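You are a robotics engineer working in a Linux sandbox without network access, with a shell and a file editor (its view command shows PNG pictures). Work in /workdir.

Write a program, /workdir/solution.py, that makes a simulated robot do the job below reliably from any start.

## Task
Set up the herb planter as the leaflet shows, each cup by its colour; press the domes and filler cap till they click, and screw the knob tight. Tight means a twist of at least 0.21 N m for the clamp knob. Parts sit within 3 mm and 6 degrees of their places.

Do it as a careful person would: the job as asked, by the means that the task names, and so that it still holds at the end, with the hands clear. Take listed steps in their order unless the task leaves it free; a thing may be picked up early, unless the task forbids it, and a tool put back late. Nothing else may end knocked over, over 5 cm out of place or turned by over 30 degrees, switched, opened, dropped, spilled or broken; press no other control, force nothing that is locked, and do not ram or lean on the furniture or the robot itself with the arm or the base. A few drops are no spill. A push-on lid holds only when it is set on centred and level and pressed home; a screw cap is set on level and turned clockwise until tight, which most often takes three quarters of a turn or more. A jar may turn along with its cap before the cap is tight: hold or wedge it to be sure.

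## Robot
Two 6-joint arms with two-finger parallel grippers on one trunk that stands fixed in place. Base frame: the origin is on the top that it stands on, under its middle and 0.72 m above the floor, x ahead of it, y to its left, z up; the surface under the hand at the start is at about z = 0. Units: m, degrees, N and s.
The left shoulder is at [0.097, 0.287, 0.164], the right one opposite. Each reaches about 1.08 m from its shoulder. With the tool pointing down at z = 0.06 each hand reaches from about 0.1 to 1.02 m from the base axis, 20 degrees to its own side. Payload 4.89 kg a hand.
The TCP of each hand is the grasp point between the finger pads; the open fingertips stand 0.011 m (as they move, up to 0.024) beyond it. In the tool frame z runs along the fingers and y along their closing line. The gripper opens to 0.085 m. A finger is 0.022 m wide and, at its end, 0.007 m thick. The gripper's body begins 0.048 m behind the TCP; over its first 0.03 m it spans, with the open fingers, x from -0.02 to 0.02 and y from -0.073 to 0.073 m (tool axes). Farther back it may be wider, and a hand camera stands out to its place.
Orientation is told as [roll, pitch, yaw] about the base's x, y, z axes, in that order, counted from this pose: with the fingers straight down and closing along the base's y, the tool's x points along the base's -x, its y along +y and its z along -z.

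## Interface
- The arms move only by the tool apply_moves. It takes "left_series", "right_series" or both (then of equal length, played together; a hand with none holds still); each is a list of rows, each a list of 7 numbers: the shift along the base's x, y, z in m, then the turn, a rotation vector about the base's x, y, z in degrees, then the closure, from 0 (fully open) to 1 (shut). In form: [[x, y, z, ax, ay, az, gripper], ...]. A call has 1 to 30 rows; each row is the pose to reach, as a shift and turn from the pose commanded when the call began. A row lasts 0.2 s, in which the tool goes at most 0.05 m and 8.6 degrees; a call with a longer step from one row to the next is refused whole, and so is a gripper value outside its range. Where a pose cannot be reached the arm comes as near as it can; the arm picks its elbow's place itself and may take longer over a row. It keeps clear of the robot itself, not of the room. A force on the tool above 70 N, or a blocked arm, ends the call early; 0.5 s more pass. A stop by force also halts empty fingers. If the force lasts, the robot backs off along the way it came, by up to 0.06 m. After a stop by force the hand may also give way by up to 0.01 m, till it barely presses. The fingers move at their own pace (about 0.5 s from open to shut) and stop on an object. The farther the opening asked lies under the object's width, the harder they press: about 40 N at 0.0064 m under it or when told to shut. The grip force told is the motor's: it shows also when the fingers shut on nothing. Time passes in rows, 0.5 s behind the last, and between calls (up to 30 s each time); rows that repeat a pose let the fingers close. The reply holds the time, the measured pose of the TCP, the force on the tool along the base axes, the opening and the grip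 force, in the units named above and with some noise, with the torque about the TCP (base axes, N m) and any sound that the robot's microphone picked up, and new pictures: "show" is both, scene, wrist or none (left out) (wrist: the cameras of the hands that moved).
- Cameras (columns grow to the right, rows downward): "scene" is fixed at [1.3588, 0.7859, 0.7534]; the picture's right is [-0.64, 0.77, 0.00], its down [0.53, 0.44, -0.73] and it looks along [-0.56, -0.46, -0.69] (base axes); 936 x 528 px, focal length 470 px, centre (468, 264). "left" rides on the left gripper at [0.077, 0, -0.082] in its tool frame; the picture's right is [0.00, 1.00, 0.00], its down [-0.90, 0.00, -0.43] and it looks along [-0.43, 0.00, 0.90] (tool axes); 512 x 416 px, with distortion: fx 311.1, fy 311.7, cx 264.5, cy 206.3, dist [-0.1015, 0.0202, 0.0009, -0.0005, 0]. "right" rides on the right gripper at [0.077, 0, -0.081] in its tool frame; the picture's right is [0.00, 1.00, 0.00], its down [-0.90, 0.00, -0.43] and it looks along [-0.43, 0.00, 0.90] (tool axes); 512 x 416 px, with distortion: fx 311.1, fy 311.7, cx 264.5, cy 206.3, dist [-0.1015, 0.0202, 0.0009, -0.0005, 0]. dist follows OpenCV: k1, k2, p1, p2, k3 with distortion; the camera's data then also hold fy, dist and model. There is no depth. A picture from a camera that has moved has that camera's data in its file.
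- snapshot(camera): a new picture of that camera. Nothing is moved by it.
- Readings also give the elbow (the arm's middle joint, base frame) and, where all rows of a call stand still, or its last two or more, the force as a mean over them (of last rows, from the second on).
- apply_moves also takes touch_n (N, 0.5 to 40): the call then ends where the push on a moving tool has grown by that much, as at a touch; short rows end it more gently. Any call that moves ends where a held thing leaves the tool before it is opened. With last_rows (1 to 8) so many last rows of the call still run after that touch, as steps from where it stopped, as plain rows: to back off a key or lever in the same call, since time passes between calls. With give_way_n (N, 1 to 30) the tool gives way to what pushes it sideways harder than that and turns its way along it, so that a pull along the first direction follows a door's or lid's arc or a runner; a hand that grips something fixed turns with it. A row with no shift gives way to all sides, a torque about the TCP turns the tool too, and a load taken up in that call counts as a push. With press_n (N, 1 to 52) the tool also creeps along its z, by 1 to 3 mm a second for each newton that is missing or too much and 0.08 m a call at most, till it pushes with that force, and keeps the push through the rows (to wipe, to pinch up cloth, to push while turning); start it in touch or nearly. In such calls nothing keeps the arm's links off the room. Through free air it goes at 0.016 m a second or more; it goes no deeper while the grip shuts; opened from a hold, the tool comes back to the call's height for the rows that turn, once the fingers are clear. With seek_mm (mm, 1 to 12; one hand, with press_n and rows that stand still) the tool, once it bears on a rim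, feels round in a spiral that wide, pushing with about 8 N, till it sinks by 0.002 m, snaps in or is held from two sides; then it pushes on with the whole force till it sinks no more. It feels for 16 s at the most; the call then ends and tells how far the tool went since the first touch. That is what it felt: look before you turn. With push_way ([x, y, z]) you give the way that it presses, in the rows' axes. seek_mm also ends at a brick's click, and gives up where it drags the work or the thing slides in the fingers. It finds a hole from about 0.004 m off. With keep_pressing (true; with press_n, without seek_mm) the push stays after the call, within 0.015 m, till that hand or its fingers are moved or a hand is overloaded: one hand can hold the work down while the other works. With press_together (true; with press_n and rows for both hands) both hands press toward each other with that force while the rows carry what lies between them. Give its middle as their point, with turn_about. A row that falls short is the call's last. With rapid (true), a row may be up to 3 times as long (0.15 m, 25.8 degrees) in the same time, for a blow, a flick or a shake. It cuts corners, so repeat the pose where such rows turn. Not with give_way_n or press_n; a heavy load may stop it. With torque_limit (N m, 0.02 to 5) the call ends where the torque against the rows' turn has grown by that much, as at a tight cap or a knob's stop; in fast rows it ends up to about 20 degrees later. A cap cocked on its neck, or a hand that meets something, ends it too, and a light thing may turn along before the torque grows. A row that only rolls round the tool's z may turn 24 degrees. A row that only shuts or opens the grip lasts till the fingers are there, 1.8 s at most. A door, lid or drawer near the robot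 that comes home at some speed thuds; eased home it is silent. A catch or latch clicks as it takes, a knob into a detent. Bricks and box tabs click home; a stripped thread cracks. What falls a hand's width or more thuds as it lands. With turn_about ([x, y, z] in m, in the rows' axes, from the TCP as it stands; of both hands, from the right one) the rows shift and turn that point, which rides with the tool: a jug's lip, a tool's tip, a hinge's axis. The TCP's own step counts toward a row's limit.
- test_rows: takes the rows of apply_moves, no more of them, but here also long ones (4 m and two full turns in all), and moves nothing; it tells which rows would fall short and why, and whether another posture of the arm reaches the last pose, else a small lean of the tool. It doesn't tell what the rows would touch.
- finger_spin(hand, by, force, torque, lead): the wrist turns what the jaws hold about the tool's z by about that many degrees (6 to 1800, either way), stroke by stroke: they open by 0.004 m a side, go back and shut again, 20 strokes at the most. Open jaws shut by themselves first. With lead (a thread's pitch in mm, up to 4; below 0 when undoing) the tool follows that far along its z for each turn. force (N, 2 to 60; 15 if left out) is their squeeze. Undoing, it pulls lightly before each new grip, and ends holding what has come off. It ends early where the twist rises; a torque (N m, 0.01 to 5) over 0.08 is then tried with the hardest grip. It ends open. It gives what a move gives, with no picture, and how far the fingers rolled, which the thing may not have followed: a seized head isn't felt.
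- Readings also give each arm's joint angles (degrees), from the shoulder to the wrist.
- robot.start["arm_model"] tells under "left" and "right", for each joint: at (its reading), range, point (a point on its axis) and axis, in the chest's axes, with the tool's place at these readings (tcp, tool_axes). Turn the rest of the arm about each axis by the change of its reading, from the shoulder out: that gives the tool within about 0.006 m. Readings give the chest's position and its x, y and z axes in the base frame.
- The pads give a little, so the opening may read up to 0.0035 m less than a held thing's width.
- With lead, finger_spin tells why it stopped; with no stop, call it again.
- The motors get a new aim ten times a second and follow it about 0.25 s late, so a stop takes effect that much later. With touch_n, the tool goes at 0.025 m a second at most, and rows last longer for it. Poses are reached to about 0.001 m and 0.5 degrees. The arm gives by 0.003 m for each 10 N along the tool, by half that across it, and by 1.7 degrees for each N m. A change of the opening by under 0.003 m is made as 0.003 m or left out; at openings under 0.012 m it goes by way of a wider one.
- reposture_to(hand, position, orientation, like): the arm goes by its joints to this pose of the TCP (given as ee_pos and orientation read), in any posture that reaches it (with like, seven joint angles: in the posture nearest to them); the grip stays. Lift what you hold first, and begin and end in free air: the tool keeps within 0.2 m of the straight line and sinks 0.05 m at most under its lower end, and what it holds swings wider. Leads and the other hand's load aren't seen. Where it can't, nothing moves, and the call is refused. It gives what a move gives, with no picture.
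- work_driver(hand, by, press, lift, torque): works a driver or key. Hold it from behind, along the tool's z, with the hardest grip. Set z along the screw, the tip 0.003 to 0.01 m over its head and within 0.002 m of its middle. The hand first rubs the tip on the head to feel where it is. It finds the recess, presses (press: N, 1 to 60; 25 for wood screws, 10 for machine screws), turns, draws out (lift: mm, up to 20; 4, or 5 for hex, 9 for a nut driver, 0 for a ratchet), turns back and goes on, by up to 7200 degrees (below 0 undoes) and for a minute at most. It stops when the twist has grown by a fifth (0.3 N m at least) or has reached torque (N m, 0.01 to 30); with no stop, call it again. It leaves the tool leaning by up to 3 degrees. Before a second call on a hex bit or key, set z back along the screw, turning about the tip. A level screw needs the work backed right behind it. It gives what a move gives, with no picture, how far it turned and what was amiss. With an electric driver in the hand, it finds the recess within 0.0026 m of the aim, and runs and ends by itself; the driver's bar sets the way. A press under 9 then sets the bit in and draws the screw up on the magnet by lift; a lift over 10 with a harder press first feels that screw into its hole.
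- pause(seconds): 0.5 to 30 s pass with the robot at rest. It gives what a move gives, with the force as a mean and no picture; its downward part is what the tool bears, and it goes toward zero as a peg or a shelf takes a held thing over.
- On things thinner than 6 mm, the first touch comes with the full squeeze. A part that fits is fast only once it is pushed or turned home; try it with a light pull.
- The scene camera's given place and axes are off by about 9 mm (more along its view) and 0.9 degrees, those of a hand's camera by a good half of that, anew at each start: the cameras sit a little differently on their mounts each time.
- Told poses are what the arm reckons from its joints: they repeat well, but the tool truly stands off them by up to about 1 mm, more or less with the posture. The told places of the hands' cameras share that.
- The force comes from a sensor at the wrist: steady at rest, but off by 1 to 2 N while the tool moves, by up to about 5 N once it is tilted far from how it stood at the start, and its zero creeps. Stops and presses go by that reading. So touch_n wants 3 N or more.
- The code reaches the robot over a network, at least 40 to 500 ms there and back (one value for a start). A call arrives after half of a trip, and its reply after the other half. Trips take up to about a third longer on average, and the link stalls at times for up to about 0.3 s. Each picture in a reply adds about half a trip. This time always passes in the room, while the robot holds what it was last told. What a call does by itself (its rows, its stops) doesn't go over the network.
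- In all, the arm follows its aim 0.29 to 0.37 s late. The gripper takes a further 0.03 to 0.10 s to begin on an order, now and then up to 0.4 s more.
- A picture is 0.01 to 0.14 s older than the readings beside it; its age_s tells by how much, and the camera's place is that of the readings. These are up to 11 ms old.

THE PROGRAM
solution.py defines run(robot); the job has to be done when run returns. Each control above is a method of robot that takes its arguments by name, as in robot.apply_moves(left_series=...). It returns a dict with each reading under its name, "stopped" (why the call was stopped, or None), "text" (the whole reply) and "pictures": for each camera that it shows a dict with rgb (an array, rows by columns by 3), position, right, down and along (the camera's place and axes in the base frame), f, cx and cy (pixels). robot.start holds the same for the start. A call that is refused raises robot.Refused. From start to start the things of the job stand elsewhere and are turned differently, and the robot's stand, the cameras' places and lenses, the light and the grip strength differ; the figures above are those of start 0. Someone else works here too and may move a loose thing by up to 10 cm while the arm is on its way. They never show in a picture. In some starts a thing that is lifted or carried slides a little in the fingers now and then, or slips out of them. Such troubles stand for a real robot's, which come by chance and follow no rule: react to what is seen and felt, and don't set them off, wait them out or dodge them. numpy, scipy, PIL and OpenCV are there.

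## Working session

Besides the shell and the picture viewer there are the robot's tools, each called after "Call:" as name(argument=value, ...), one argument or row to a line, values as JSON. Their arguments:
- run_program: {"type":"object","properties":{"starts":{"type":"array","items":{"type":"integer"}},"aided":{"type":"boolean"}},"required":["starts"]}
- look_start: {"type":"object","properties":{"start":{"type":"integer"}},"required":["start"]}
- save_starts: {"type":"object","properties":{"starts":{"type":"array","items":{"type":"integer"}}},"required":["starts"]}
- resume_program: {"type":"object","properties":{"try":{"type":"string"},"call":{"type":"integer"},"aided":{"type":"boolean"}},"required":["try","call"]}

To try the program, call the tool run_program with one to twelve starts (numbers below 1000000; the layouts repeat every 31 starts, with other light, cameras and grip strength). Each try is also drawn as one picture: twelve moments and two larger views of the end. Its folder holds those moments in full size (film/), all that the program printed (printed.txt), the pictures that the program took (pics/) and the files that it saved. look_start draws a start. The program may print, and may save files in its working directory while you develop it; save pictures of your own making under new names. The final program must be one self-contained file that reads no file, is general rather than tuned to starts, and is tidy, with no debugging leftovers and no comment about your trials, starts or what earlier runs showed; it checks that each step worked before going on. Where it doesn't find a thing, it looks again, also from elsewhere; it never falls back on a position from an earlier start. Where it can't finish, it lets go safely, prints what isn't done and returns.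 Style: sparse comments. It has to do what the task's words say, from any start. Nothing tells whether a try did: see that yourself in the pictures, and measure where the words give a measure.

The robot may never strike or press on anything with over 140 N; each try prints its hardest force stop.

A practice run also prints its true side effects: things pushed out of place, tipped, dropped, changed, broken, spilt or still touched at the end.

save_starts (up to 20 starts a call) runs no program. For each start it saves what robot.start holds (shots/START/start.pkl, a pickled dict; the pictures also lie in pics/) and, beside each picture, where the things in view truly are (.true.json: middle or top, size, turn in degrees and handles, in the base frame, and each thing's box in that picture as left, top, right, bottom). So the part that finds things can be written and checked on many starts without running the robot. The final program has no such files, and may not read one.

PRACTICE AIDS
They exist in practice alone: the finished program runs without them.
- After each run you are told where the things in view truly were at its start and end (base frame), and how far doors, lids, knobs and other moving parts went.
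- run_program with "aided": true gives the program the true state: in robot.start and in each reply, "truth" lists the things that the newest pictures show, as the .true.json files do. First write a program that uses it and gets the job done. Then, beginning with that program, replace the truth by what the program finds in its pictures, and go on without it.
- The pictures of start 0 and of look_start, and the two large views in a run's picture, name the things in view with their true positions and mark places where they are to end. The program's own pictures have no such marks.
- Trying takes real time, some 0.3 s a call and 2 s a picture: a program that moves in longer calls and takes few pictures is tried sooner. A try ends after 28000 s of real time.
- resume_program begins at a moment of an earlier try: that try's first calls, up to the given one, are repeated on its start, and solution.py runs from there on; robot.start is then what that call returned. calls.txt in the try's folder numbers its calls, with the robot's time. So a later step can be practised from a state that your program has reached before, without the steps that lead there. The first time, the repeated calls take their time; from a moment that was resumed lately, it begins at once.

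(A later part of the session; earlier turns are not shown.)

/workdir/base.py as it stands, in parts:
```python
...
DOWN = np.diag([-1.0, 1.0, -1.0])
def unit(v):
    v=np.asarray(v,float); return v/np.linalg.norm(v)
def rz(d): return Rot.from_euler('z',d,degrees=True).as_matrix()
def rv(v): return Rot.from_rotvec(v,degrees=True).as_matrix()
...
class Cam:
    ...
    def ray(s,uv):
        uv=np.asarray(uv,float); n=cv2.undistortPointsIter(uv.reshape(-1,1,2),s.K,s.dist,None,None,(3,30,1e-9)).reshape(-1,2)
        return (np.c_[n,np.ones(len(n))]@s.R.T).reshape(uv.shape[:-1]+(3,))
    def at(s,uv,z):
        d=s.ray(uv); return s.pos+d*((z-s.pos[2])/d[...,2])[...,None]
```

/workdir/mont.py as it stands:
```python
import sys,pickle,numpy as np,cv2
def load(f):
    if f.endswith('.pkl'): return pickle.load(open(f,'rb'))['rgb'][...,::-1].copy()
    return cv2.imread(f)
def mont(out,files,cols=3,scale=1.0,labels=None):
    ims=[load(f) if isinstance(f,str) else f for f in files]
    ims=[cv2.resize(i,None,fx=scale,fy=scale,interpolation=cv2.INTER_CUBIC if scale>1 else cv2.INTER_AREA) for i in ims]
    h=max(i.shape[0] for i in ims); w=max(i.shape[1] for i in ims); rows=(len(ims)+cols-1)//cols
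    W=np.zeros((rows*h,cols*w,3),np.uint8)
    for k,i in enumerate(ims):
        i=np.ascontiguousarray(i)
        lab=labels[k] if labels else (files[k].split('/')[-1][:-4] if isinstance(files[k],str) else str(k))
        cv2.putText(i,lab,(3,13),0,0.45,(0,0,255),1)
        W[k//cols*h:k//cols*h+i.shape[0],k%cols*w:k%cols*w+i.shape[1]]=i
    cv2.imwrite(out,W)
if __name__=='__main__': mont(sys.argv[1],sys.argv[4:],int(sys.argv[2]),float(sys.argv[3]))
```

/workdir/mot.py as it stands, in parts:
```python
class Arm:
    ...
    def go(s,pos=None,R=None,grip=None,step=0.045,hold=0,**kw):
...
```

View /workdir/v/a.png

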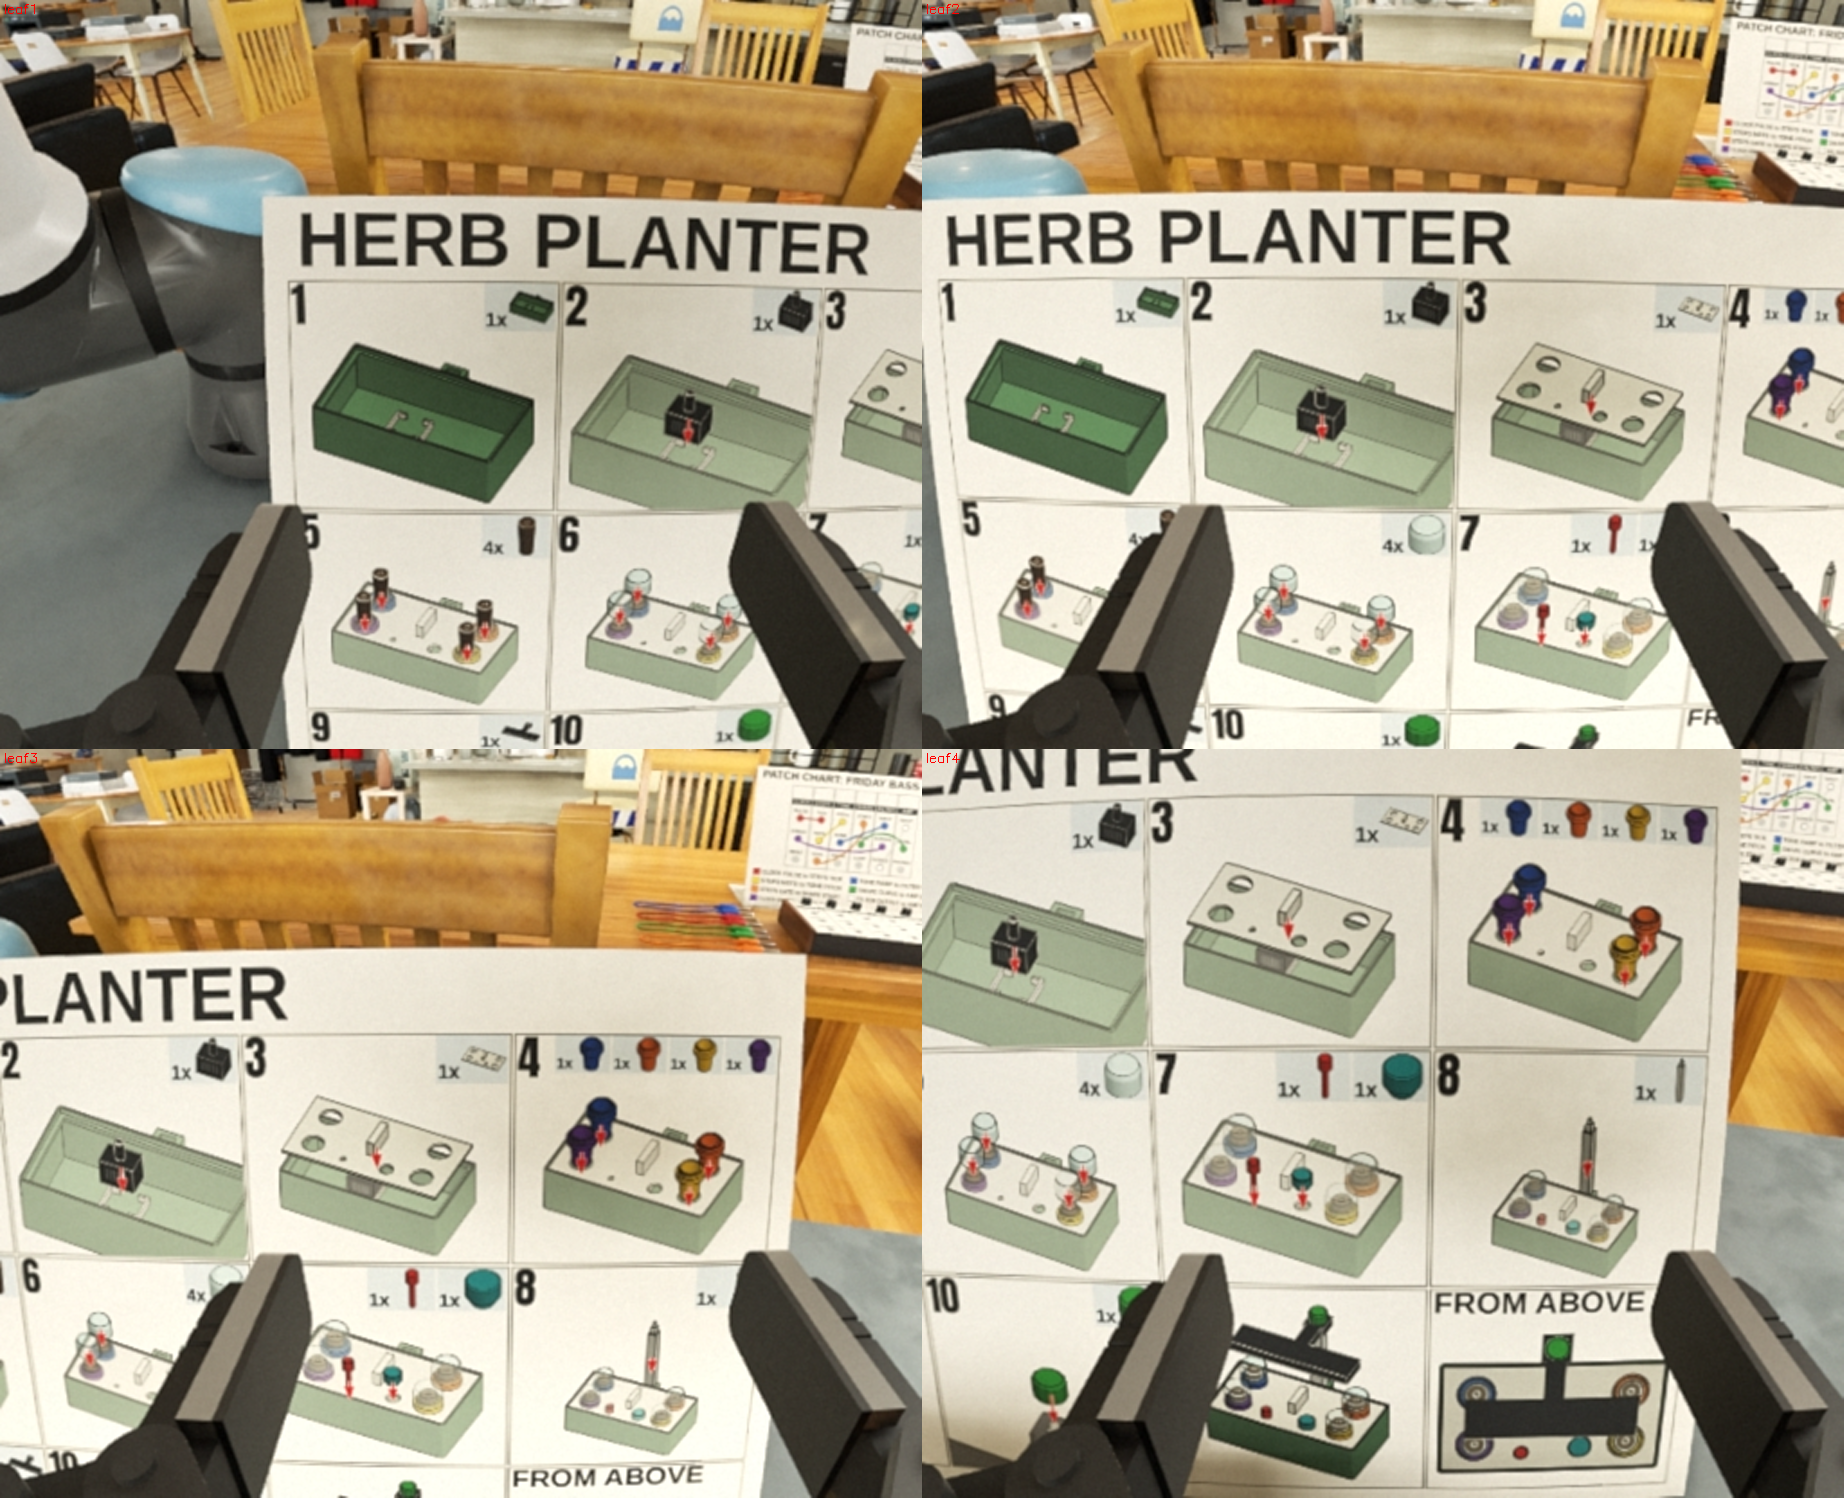

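View /workdir/v/b.png

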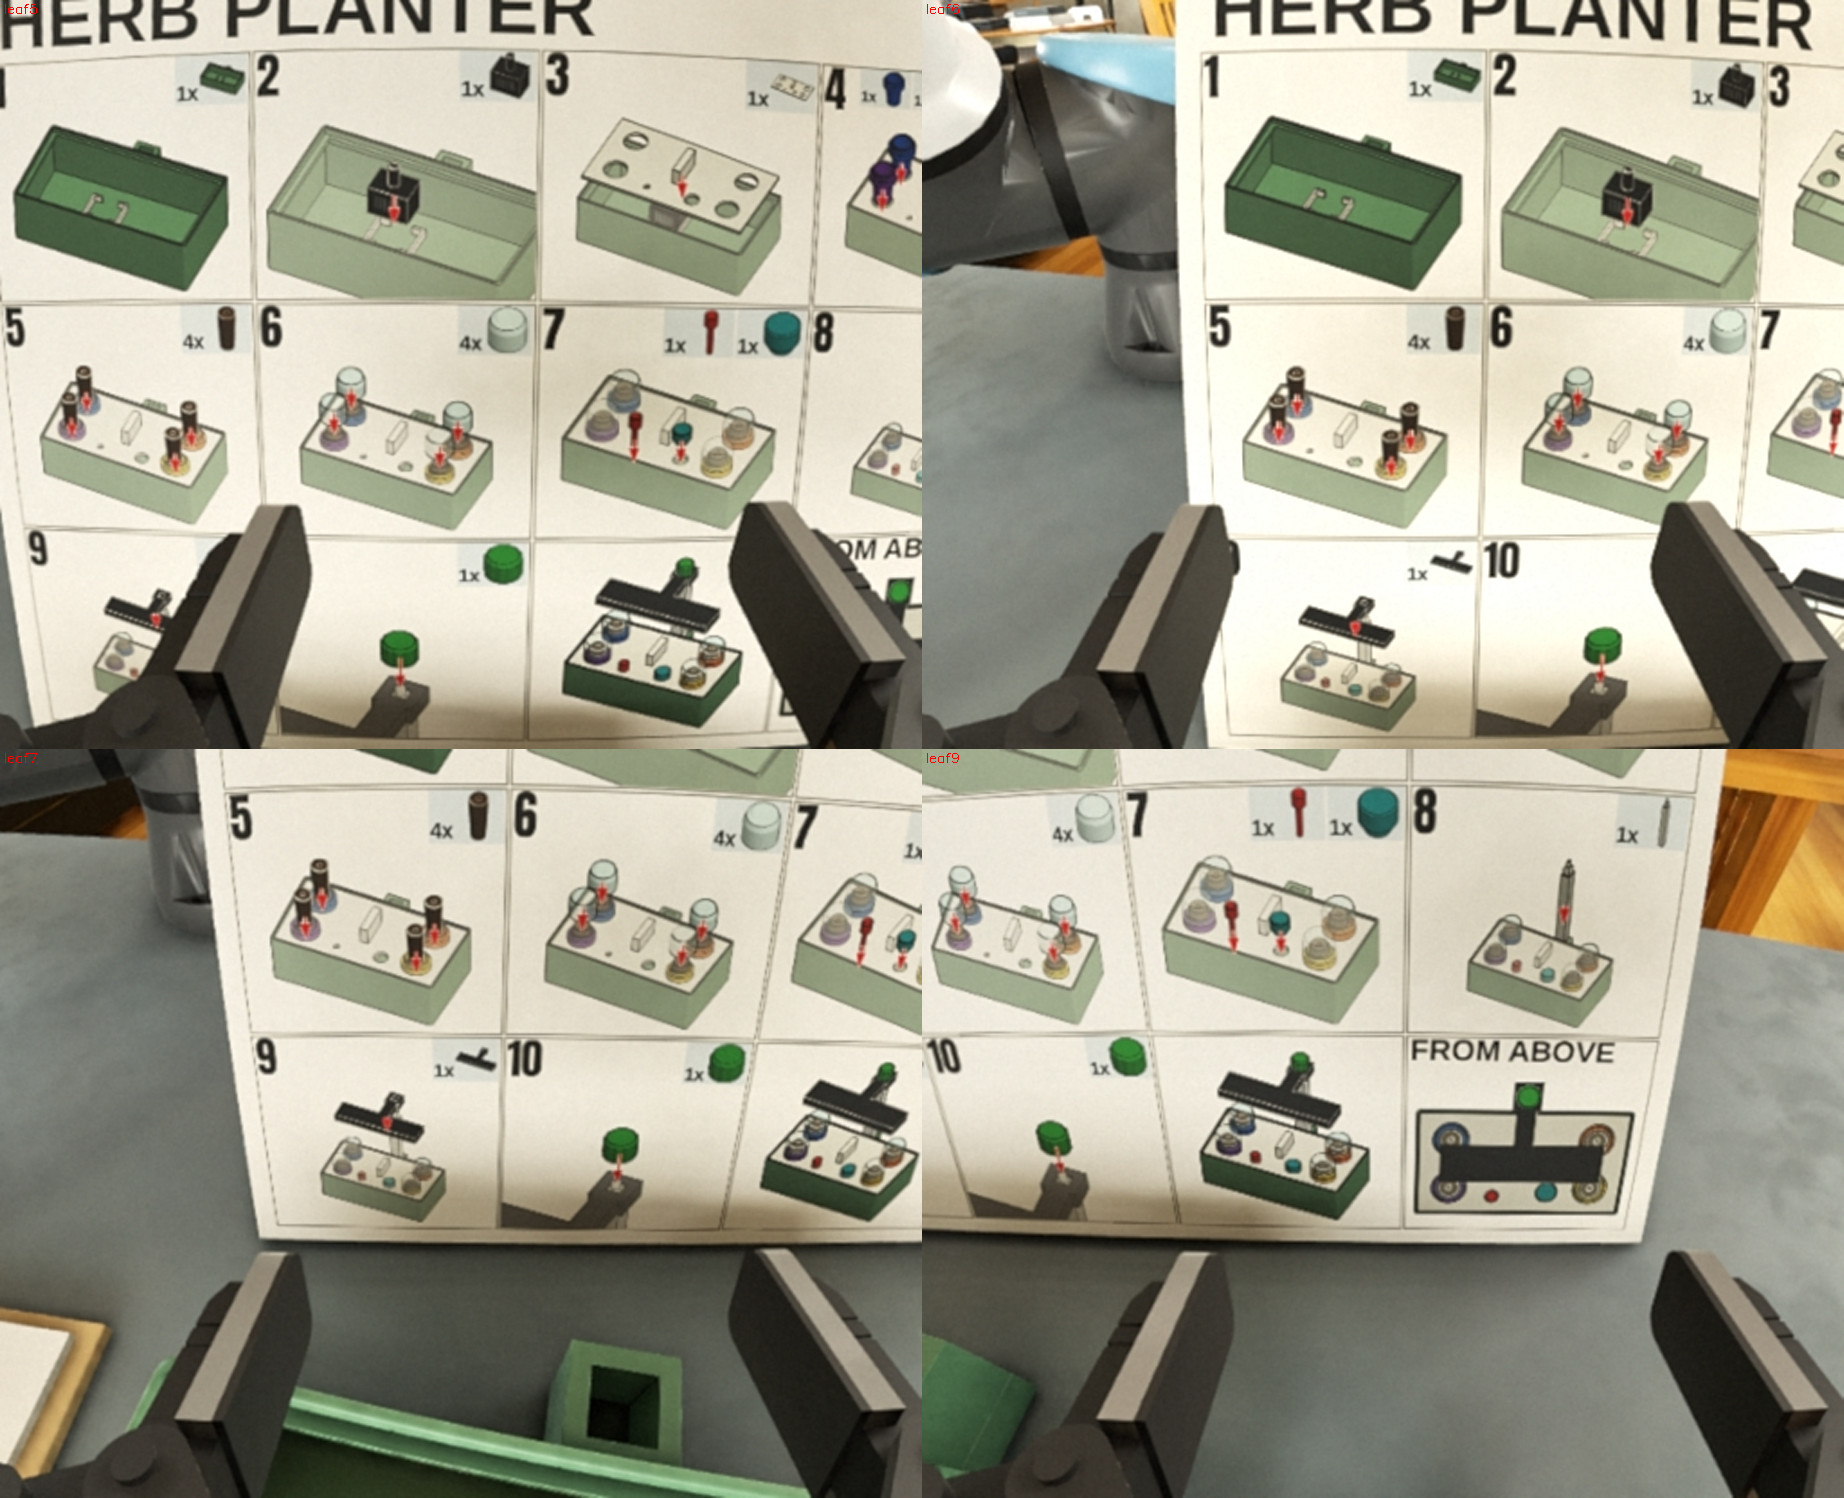

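```bash
cd /workdir
python - <<'E'
from base import *
C=lambda k:Cam(pickle.load(open(f'runs/003_start0/leaf{k}.pkl','rb')))
def tri(obs):
    A=np.zeros((3,3));b=np.zeros(3)
    for c,uv in obs:
        d=unit(c.ray(np.array(uv,float)));M=np.eye(3)-np.outer(d,d);A+=M;b+=M@c.pos
    return np.linalg.solve(A,b)
d=pickle.load(open('shots/0/start.pkl','rb'));S=Cam(d['pictures']['scene'])
print(tri([(C(1),(264/1.8,197/1.8)),(S,(631,96))]))
print(tri([(C(3),(806/1.8,205/1.8)),(S,(760,194))]))
print(C(7).at(np.array([258/1.8,489/1.8]),0.003),C(9).at(np.array([719/1.8,494/1.8]),0.003))
print(tri([(C(9),(719/1.8,494/1.8)),(S,(648,310))]))
E
python - <<'E'
from PIL import Image, ImageDraw
for n,(a,b) in enumerate([(12,21),(21,31)]):
    W=Image.new('RGB',(624*3,352*(3+n)))
    for i,s in enumerate(range(a,b)):
        im=Image.open(f'/workdir/shots/{s}/pics/000_scene.png').convert('RGB').resize((624,352),Image.LANCZOS); ImageDraw.Draw(im).text((5,5),str(s),fill='red',font_size=30)
        W.paste(im,((i%3)*624,(i//3)*352))
    W.save(f'/workdir/v/m{n}.png')
E
```

```text
[0.29133322 0.40084317 0.28010384]
[0.50877264 0.74632128 0.27522845]
[0.39105701 0.32146564 0.003     ] [0.62909168 0.67789314 0.003     ]
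[0.63152086 0.66560506 0.02191455]
```

View /workdir/v/m0.png

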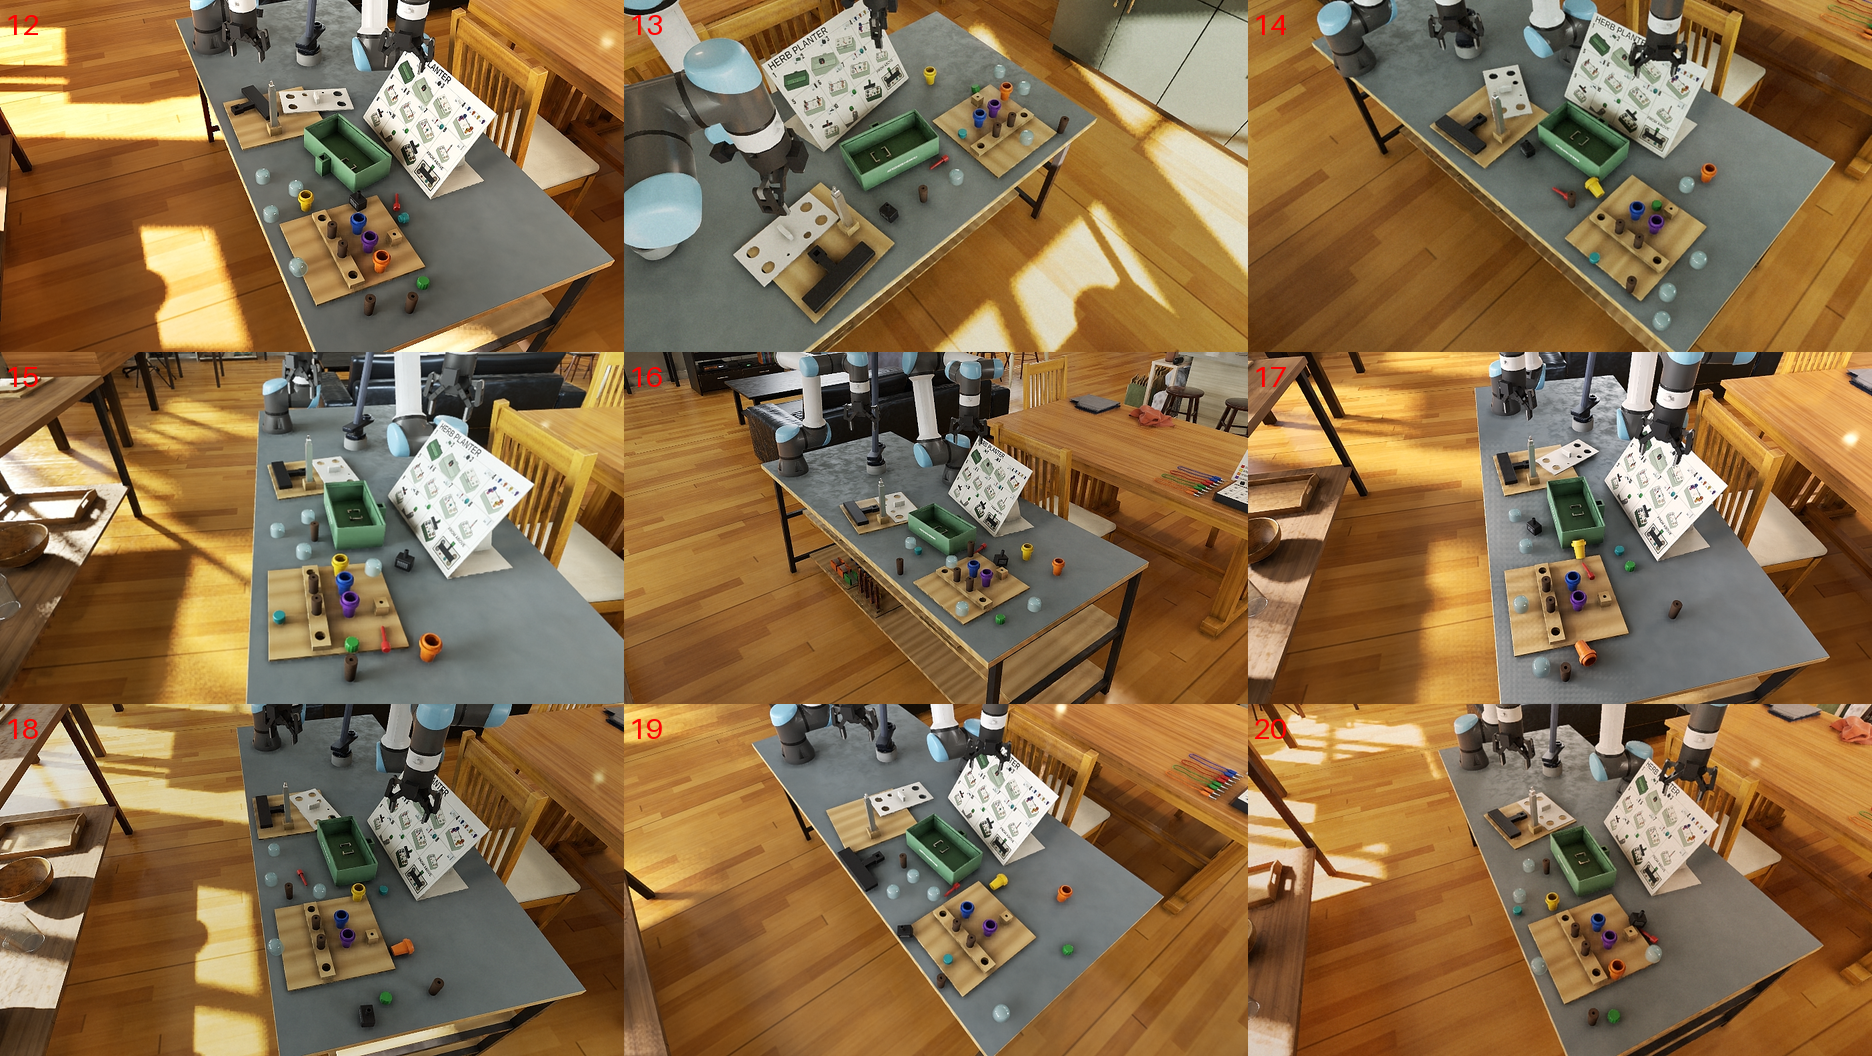

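View /workdir/v/m1.png

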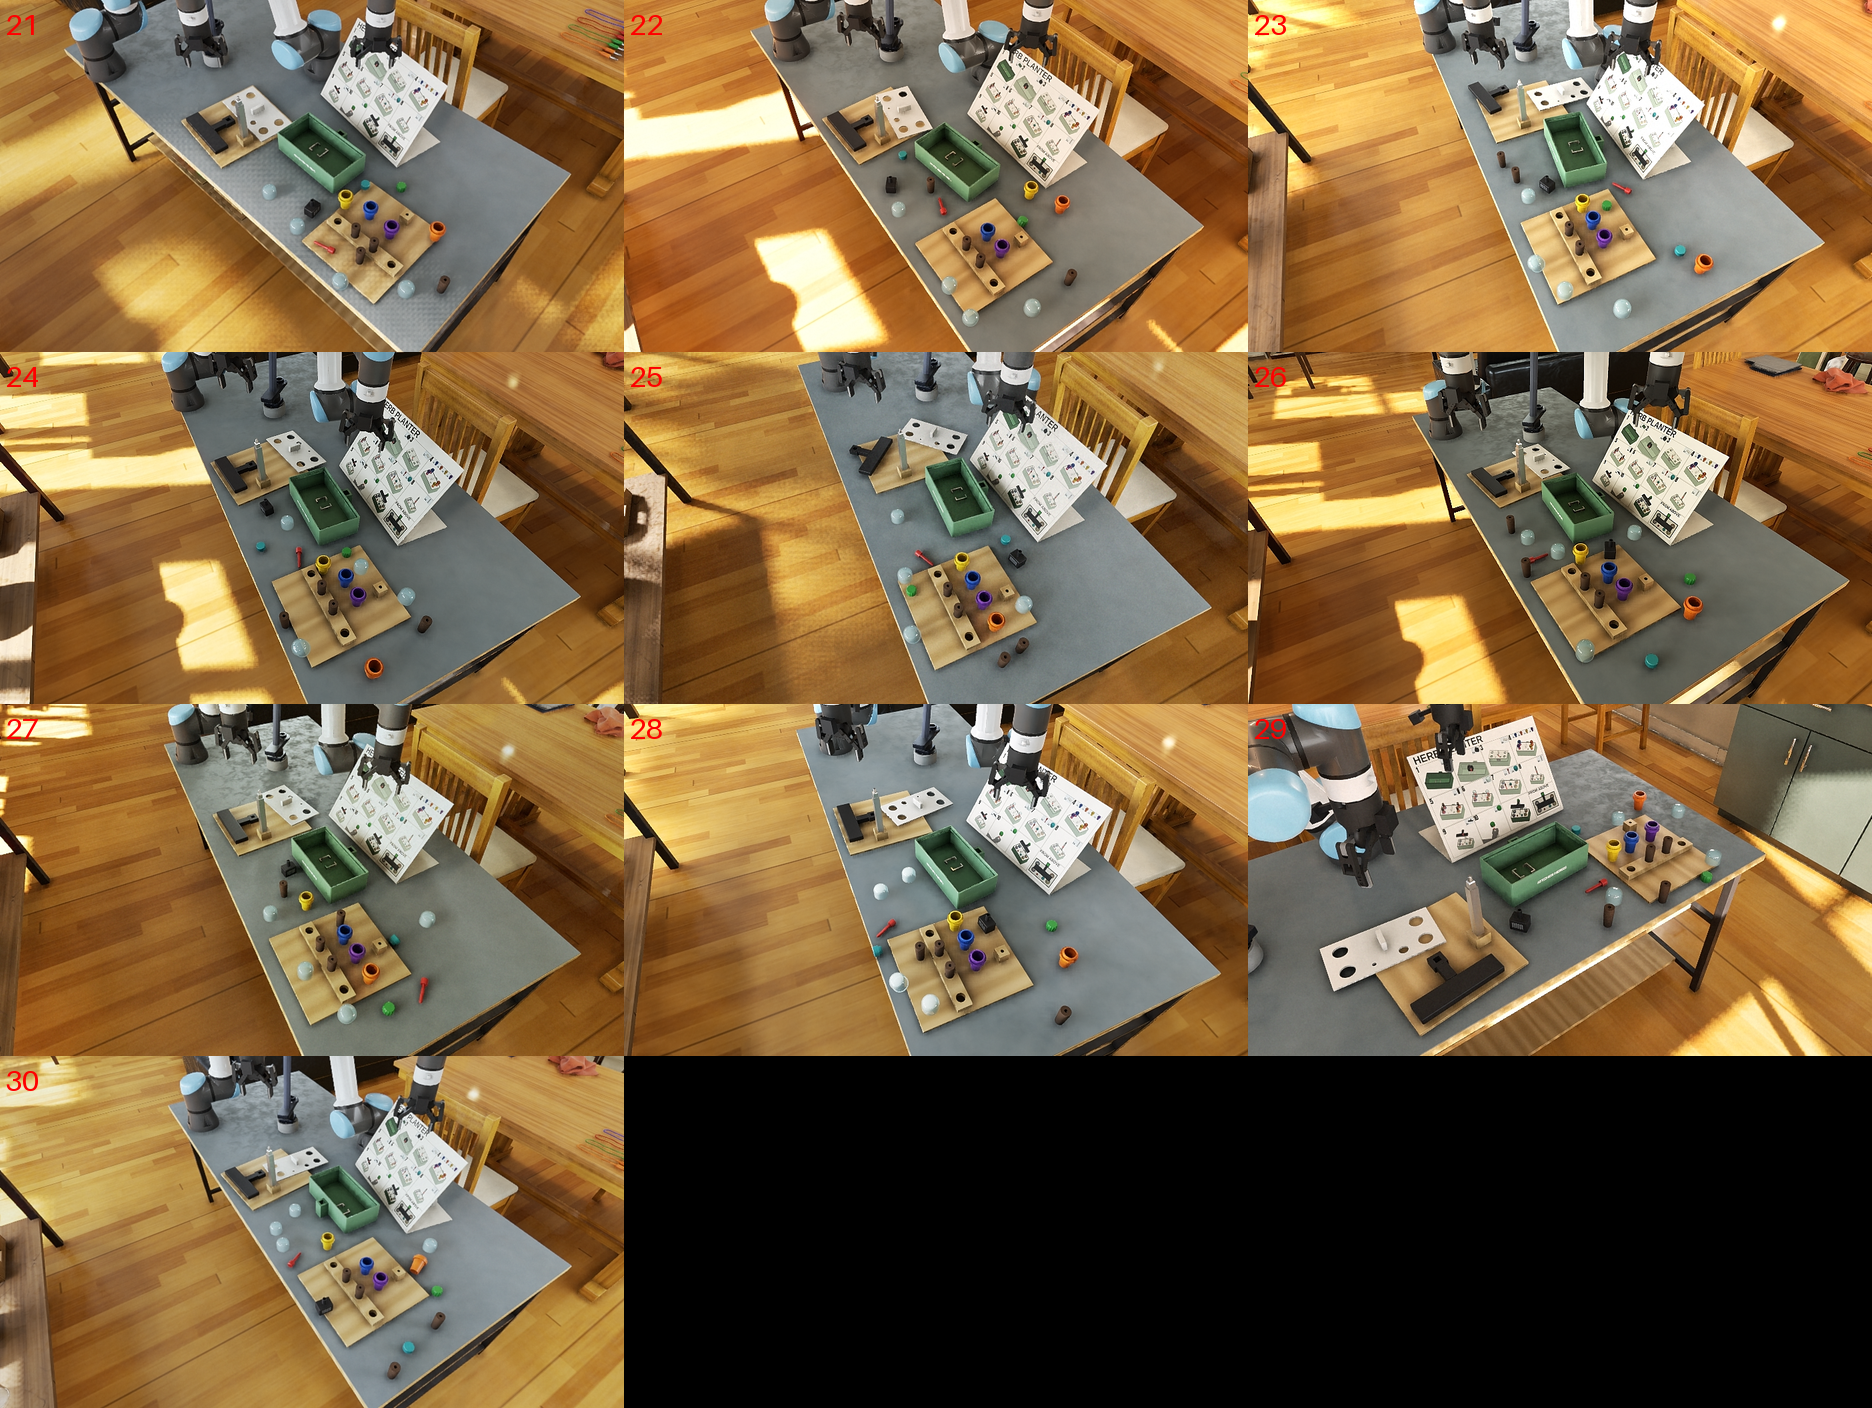

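```bash
cd /workdir; python - <<'E'
import json,numpy as np
for s in range(31):
    th={}
    for c in ['scene','left','right']:
        for t in json.load(open(f'/workdir/shots/{s}/pics/000_{c}.true.json'))['things']:
            th[(t['name'],tuple(t['centre']))]=t
    l=[(np.hypot(t['centre'][0]-.06,t['centre'][1]-.42),t['name'].split()[-1]+('*' if t['tilt']>30 else ''),t['centre'][:2]) for t in th.values()]
    print(s,len(th),[(round(float(r),2),n,c) for r,n,c in sorted(l)[::-1] if r>.9])
E
cat base.py mot.py > solution.py; cat >> solution.py <<'E'
def run(robot):
    L=Arm(robot,'left')
    print([t['name'] for t in robot.start['truth']] if isinstance(robot.start['truth'],list) else robot.start['truth'])
    L.go([.62,.45,.33],grip=1)
    L.go([.62,.45,.2],rz(146)@rv([0,-40,0])@DOWN)
    print(L.r['text'])
    n=np.array([-.83,.55,0])
    L.go(L.pos+n*.08)
    print(L.pos,L.r['left_force'])
    L.go(L.pos+n*.13,touch_n=4,step=.01,show='both')
    print(L.r['text'])
    print(L.r['truth'])
    L.go(L.pos+n*.01,touch_n=15,step=.002,show='scene')
    print(L.r['text'])
E
```

```text
0 16 [(1.08, 'dome', [1.128, 0.564]), (1.0, 'cup*', [1.055, 0.546]), (0.99, 'pump', [1.01, 0.69])]
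1 16 []
2 16 [(1.01, 'dome', [1.056, 0.598])]
3 16 [(1.04, 'pellet', [1.089, 0.596]), (0.98, 'stick*', [1.043, 0.403]), (0.96, 'cup', [1.0, 0.612])]
4 16 [(0.99, 'cup', [1.012, 0.674]), (0.9, 'dome', [0.953, 0.295])]
5 16 [(0.93, 'pump', [0.95, 0.68]), (0.92, 'stick*', [0.974, 0.334])]
6 16 [(0.93, 'pellet', [0.963, 0.658])]
7 16 []
8 16 [(0.97, 'cup', [0.981, 0.719])]
9 16 [(0.94, 'cup', [0.919, 0.791])]
10 16 [(0.97, 'pellet', [1.025, 0.492]), (0.95, 'dome', [1.014, 0.417]), (0.91, 'cup', [0.959, 0.588])]
11 16 [(1.06, 'pellet', [1.119, 0.504]), (0.98, 'cup*', [1.022, 0.585]), (0.97, 'stick*', [1.006, 0.627]), (0.92, 'dome', [0.973, 0.318]), (0.91, 'pump', [0.965, 0.425])]
12 16 [(0.94, 'pellet', [0.988, 0.581]), (0.92, 'pellet', [0.944, 0.669])]
13 16 [(1.05, 'pellet', [1.105, 0.472]), (0.97, 'dome', [0.997, 0.656])]
14 16 [(0.96, 'dome', [1.004, 0.603]), (0.94, 'pellet', [0.992, 0.507])]
15 16 [(0.91, 'pellet', [0.946, 0.614])]
16 16 []
17 16 [(0.98, 'pellet', [1.029, 0.561]), (0.91, 'cup*', [0.958, 0.572])]
18 16 [(1.01, 'pump', [1.041, 0.667]), (0.9, 'pellet', [0.886, 0.783])]
19 16 [(1.07, 'dome', [1.124, 0.568]), (1.01, 'pellet', [1.067, 0.398])]
20 16 [(1.06, 'pellet', [1.109, 0.542]), (0.92, 'cup', [0.97, 0.566])]
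21 16 [(0.97, 'pellet', [0.983, 0.713])]
22 16 [(0.92, 'dome', [0.984, 0.433]), (0.9, 'pellet', [0.9, 0.755])]
23 16 [(0.96, 'dome', [0.978, 0.69])]
24 16 [(0.96, 'cup', [0.985, 0.676])]
25 16 [(0.98, 'pellet', [1.017, 0.614]), (0.93, 'pellet', [0.967, 0.647])]
26 16 []
27 16 [(1.0, 'dome', [1.044, 0.611]), (0.93, 'stick*', [0.918, 0.779]), (0.9, 'cup', [0.934, 0.641])]
28 16 [(0.97, 'dome', [1.031, 0.455]), (0.95, 'dome', [1.008, 0.358]), (0.94, 'pellet', [0.944, 0.75])]
29 16 [(1.02, 'dome', [1.074, 0.539])]
30 16 [(1.02, 'pellet', [1.067, 0.583])]
```

Call:
run_program(
  starts=[0],
  aided=true,
)

```text
start 0: the program ran to its end; ended at 17 s after 5 calls; force stops 0; side effects: planter leaflet is still touched; picture: runs/004_start0/film.png
truly, at the start (base frame, m): planter tank middle [0.583, 0.348, 0.04], turned 46.0 degrees; water pump middle [1.01, 0.69, 0.029], turned -10.0 degrees; planter deck middle [0.365, 0.098, 0.023], turned 52.0 degrees; purple pod cup middle [0.888, 0.524, 0.036], turned 45.0 degrees; seed pellet middle [0.893, 0.307, 0.039], turned 89.0 degrees; yellow pod cup middle [0.782, 0.444, 0.036], turned -34.0 degrees; seed pellet middle [0.895, 0.423, 0.039], turned 45.0 degrees; orange pod cup middle [1.055, 0.546, 0.018], turned -41.0 degrees; seed pellet middle [0.941, 0.47, 0.039], turned 45.0 degrees; blue pod cup middle [0.841, 0.477, 0.036], turned 45.0 degrees; seed pellet middle [0.884, 0.243, 0.031], turned -64.0 degrees; level stick middle [0.876, 0.707, 0.007], turned -39.0 degrees; lamp post middle [0.502, 0.103, 0.108], turned 52.0 degrees; grow lamp middle [0.471, -0.01, 0.017], turned 52.0 degrees; clear dome middle [0.801, 0.313, 0.018], turned 103.0 degrees; clear dome middle [1.128, 0.564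, 0.018], turned -163.0 degrees
truly, at the end (base frame, m): planter tank middle [0.583, 0.348, 0.04], turned 46.0 degrees; water pump middle [1.01, 0.69, 0.029], turned -10.0 degrees; planter deck middle [0.365, 0.098, 0.023], turned 52.0 degrees; purple pod cup middle [0.888, 0.524, 0.036], turned 45.0 degrees; seed pellet middle [0.893, 0.307, 0.039], turned 89.0 degrees; yellow pod cup middle [0.782, 0.444, 0.036], turned -34.0 degrees; seed pellet middle [0.895, 0.423, 0.039], turned 45.0 degrees; orange pod cup middle [1.055, 0.546, 0.018], turned -41.0 degrees; seed pellet middle [0.941, 0.47, 0.039], turned 45.0 degrees; blue pod cup middle [0.841, 0.477, 0.036], turned 45.0 degrees; seed pellet middle [0.884, 0.243, 0.031], turned -64.0 degrees; level stick middle [0.876, 0.707, 0.007], turned -39.0 degrees; lamp post middle [0.502, 0.103, 0.108], turned 52.0 degrees; grow lamp middle [0.471, -0.01, 0.017], turned 52.0 degrees; clear dome middle [0.801, 0.313, 0.018], turned 103.0 degrees; clear dome middle [1.128, 0.564, 0.018], turned -163.0 degrees
ot_top_z': [0.008, 0.064]}, {'name': 'seed pellet', 'centre': [0.893, 0.307, 0.039], 'size': [0.026, 0.026, 0.062], 'yaw': 89.0, 'tilt': 0, 'foot_top_z': [0.008, 0.07]}, {'name': 'yellow pod cup', 'centre': [0.782, 0.444, 0.036], 'size': [0.044, 0.044, 0.056], 'yaw': -34.0, 'tilt': 0, 'foot_top_z': [0.008, 0.064]}, {'name': 'seed pellet', 'centre': [0.895, 0.423, 0.039], 'size': [0.026, 0.026, 0.062], 'yaw': 45.0, 'tilt': 0, 'foot_top_z': [0.008, 0.07]}, {'name': 'orange pod cup', 'centre': [1.055, 0.546, 0.018], 'size': [0.044, 0.044, 0.056], 'yaw': -41.0, 'tilt': 78, 'foot_top_z': [-0.014, 0.05]}, {'name': 'seed pellet', 'centre': [0.941, 0.47, 0.039], 'size': [0.026, 0.026, 0.062], 'yaw': 45.0, 'tilt': 0,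 'foot_top_z': [0.008, 0.07]}, {'name': 'blue pod cup', 'centre': [0.841, 0.477, 0.036], 'size': [0.044, 0.044, 0.056], 'yaw': 45.0, 'tilt': 0, 'foot_top_z': [0.008, 0.064]}, {'name': 'seed pellet', 'centre': [0.884, 0.243, 0.031], 'size': [0.026, 0.026, 0.062], 'yaw': -64.0, 'tilt': 0, 'foot_top_z': [0.0, 0.062]}, {'name': 'level stick', 'centre': [0.876, 0.707, 0.007], 'size': [0.018, 0.018, 0.067], 'yaw': -39.0, 'tilt': 84, 'foot_top_z': [-0.007, 0.021]}, {'name': 'lamp post', 'centre': [0.502, 0.103, 0.108], 'size': [0.02, 0.02, 0.2], 'yaw': 52.0, 'tilt': 0, 'foot_top_z': [0.008, 0.208]}, {'name': 'grow lamp', 'centre': [0.471, -0.01, 0.017], 'size': [0.2, 0.129, 0.018], 'yaw': 52.0, 'tilt': 0, 'foot_top_z': [0.008, 0.026]}, {'name': 'clear dome', 'centre': [0.801, 0.313, 0.018], 'size': [0.043, 0.043, 0.036], 'yaw': 103.0, 'tilt': 0, 'foot_top_z': [0.0, 0.036]}, {'name': 'clear dome', 'centre': [1.128, 0.564, 0.018], 'size': [0.043, 0.043, 0.036], 'yaw': -163.0, 'tilt': 0, 'foot_top_z': [0.0, 0.036]}]
time_s: 16.3
left_ee_pos: [0.4385, 0.5695, 0.2003]
left_orientation: [-0.1, -40.5, 146.1]
left_force: [0.8, -1.3, 1.8]
left_moment: [0.15, 0.06, -0.17]
left_gripper_width: 0.0
left_gripper_force: 32.1
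left_joint angles: [-22.1, 6.2, 0.0, 107.7, 88.5, 122.6, 131.5]
left_elbow: [0.105, 0.431, 0.5869]
right_ee_pos: [0.5598, -0.0363, 0.3513]
right_orientation: [-0.1, 0.0, 0.0]
right_force: [0.2, -0.3, 0.4]
right_moment: [0.04, 0.02, 0.0]
right_gripper_width: 0.0851
right_gripper_force: 0.1
right_joint angles: [25.2, 17.0, 0.0, 69.7, 86.7, 90.1, 25.2]
right_elbow: [0.1692, -0.3608, 0.5699]
left joints allow a turn about the tool's z of: [300.0, -40.0]
chest position: [-0.0001, 0.0002, 0.1639]
chest axes: [[1.0, 0.0, 0.0], [0.0, 1.0, 0.0], [0.0, 0.0, 1.0]]
```

```bash
cd /workdir; grep -v "^\[{\|right_\|chest" runs/004_start0/printed.txt | cut -c1-400; cat runs/004_start0/calls.txt | cut -c1-250
```

```text
['planter tank', 'water pump', 'planter deck', 'purple pod cup', 'seed pellet', 'yellow pod cup', 'seed pellet', 'orange pod cup', 'seed pellet', 'blue pod cup', 'seed pellet', 'level stick', 'lamp post', 'grow lamp', 'clear dome', 'clear dome']
time_s: 6.1
left_ee_pos: [0.6196, 0.4495, 0.2006]
left_orientation: [-0.2, -40.4, 146.2]
left_force: [-1.0, -0.4, 0.4]
left_moment: [0.05, -0.12, -0.18]
left_gripper_width: 0.0
left_gripper_force: 31.8
left_joint angles: [-6.3, 30.2, 0.0, 73.4, 70.6, 114.8, 147.3]
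left_elbow: [0.2731, 0.4371, 0.5311]
left joints allow a turn about the tool's z of: [320.0, -20.0]
[0.5533 0.4938 0.1997] [0.3, 0.1, 0.1]
time_s: 14.2
left_ee_pos: [0.4469, 0.5641, 0.2003]
left_orientation: [-0.1, -40.4, 146.1]
left_force: [0.0, -1.0, 0.3]
left_moment: [0.07, -0.06, -0.16]
left_gripper_width: 0.0
left_gripper_force: 32.8
left_joint angles: [-21.2, 7.2, 0.0, 106.5, 87.8, 122.2, 132.4]
left_elbow: [0.1121, 0.433, 0.586]
left joints allow a turn about the tool's z of: [300.0, -40.0]
time_s: 16.3
left_ee_pos: [0.4385, 0.5695, 0.2003]
left_orientation: [-0.1, -40.5, 146.1]
left_force: [0.8, -1.3, 1.8]
left_moment: [0.15, 0.06, -0.17]
left_gripper_width: 0.0
left_gripper_force: 32.1
left_joint angles: [-22.1, 6.2, 0.0, 107.7, 88.5, 122.6, 131.5]
left_elbow: [0.105, 0.431, 0.5869]
left joints allow a turn about the tool's z of: [300.0, -40.0]
1 1.6 s apply_moves
2 6.1 s apply_moves
3 8.2 s apply_moves
4 14.2 s apply_moves
5 16.3 s apply_moves
```

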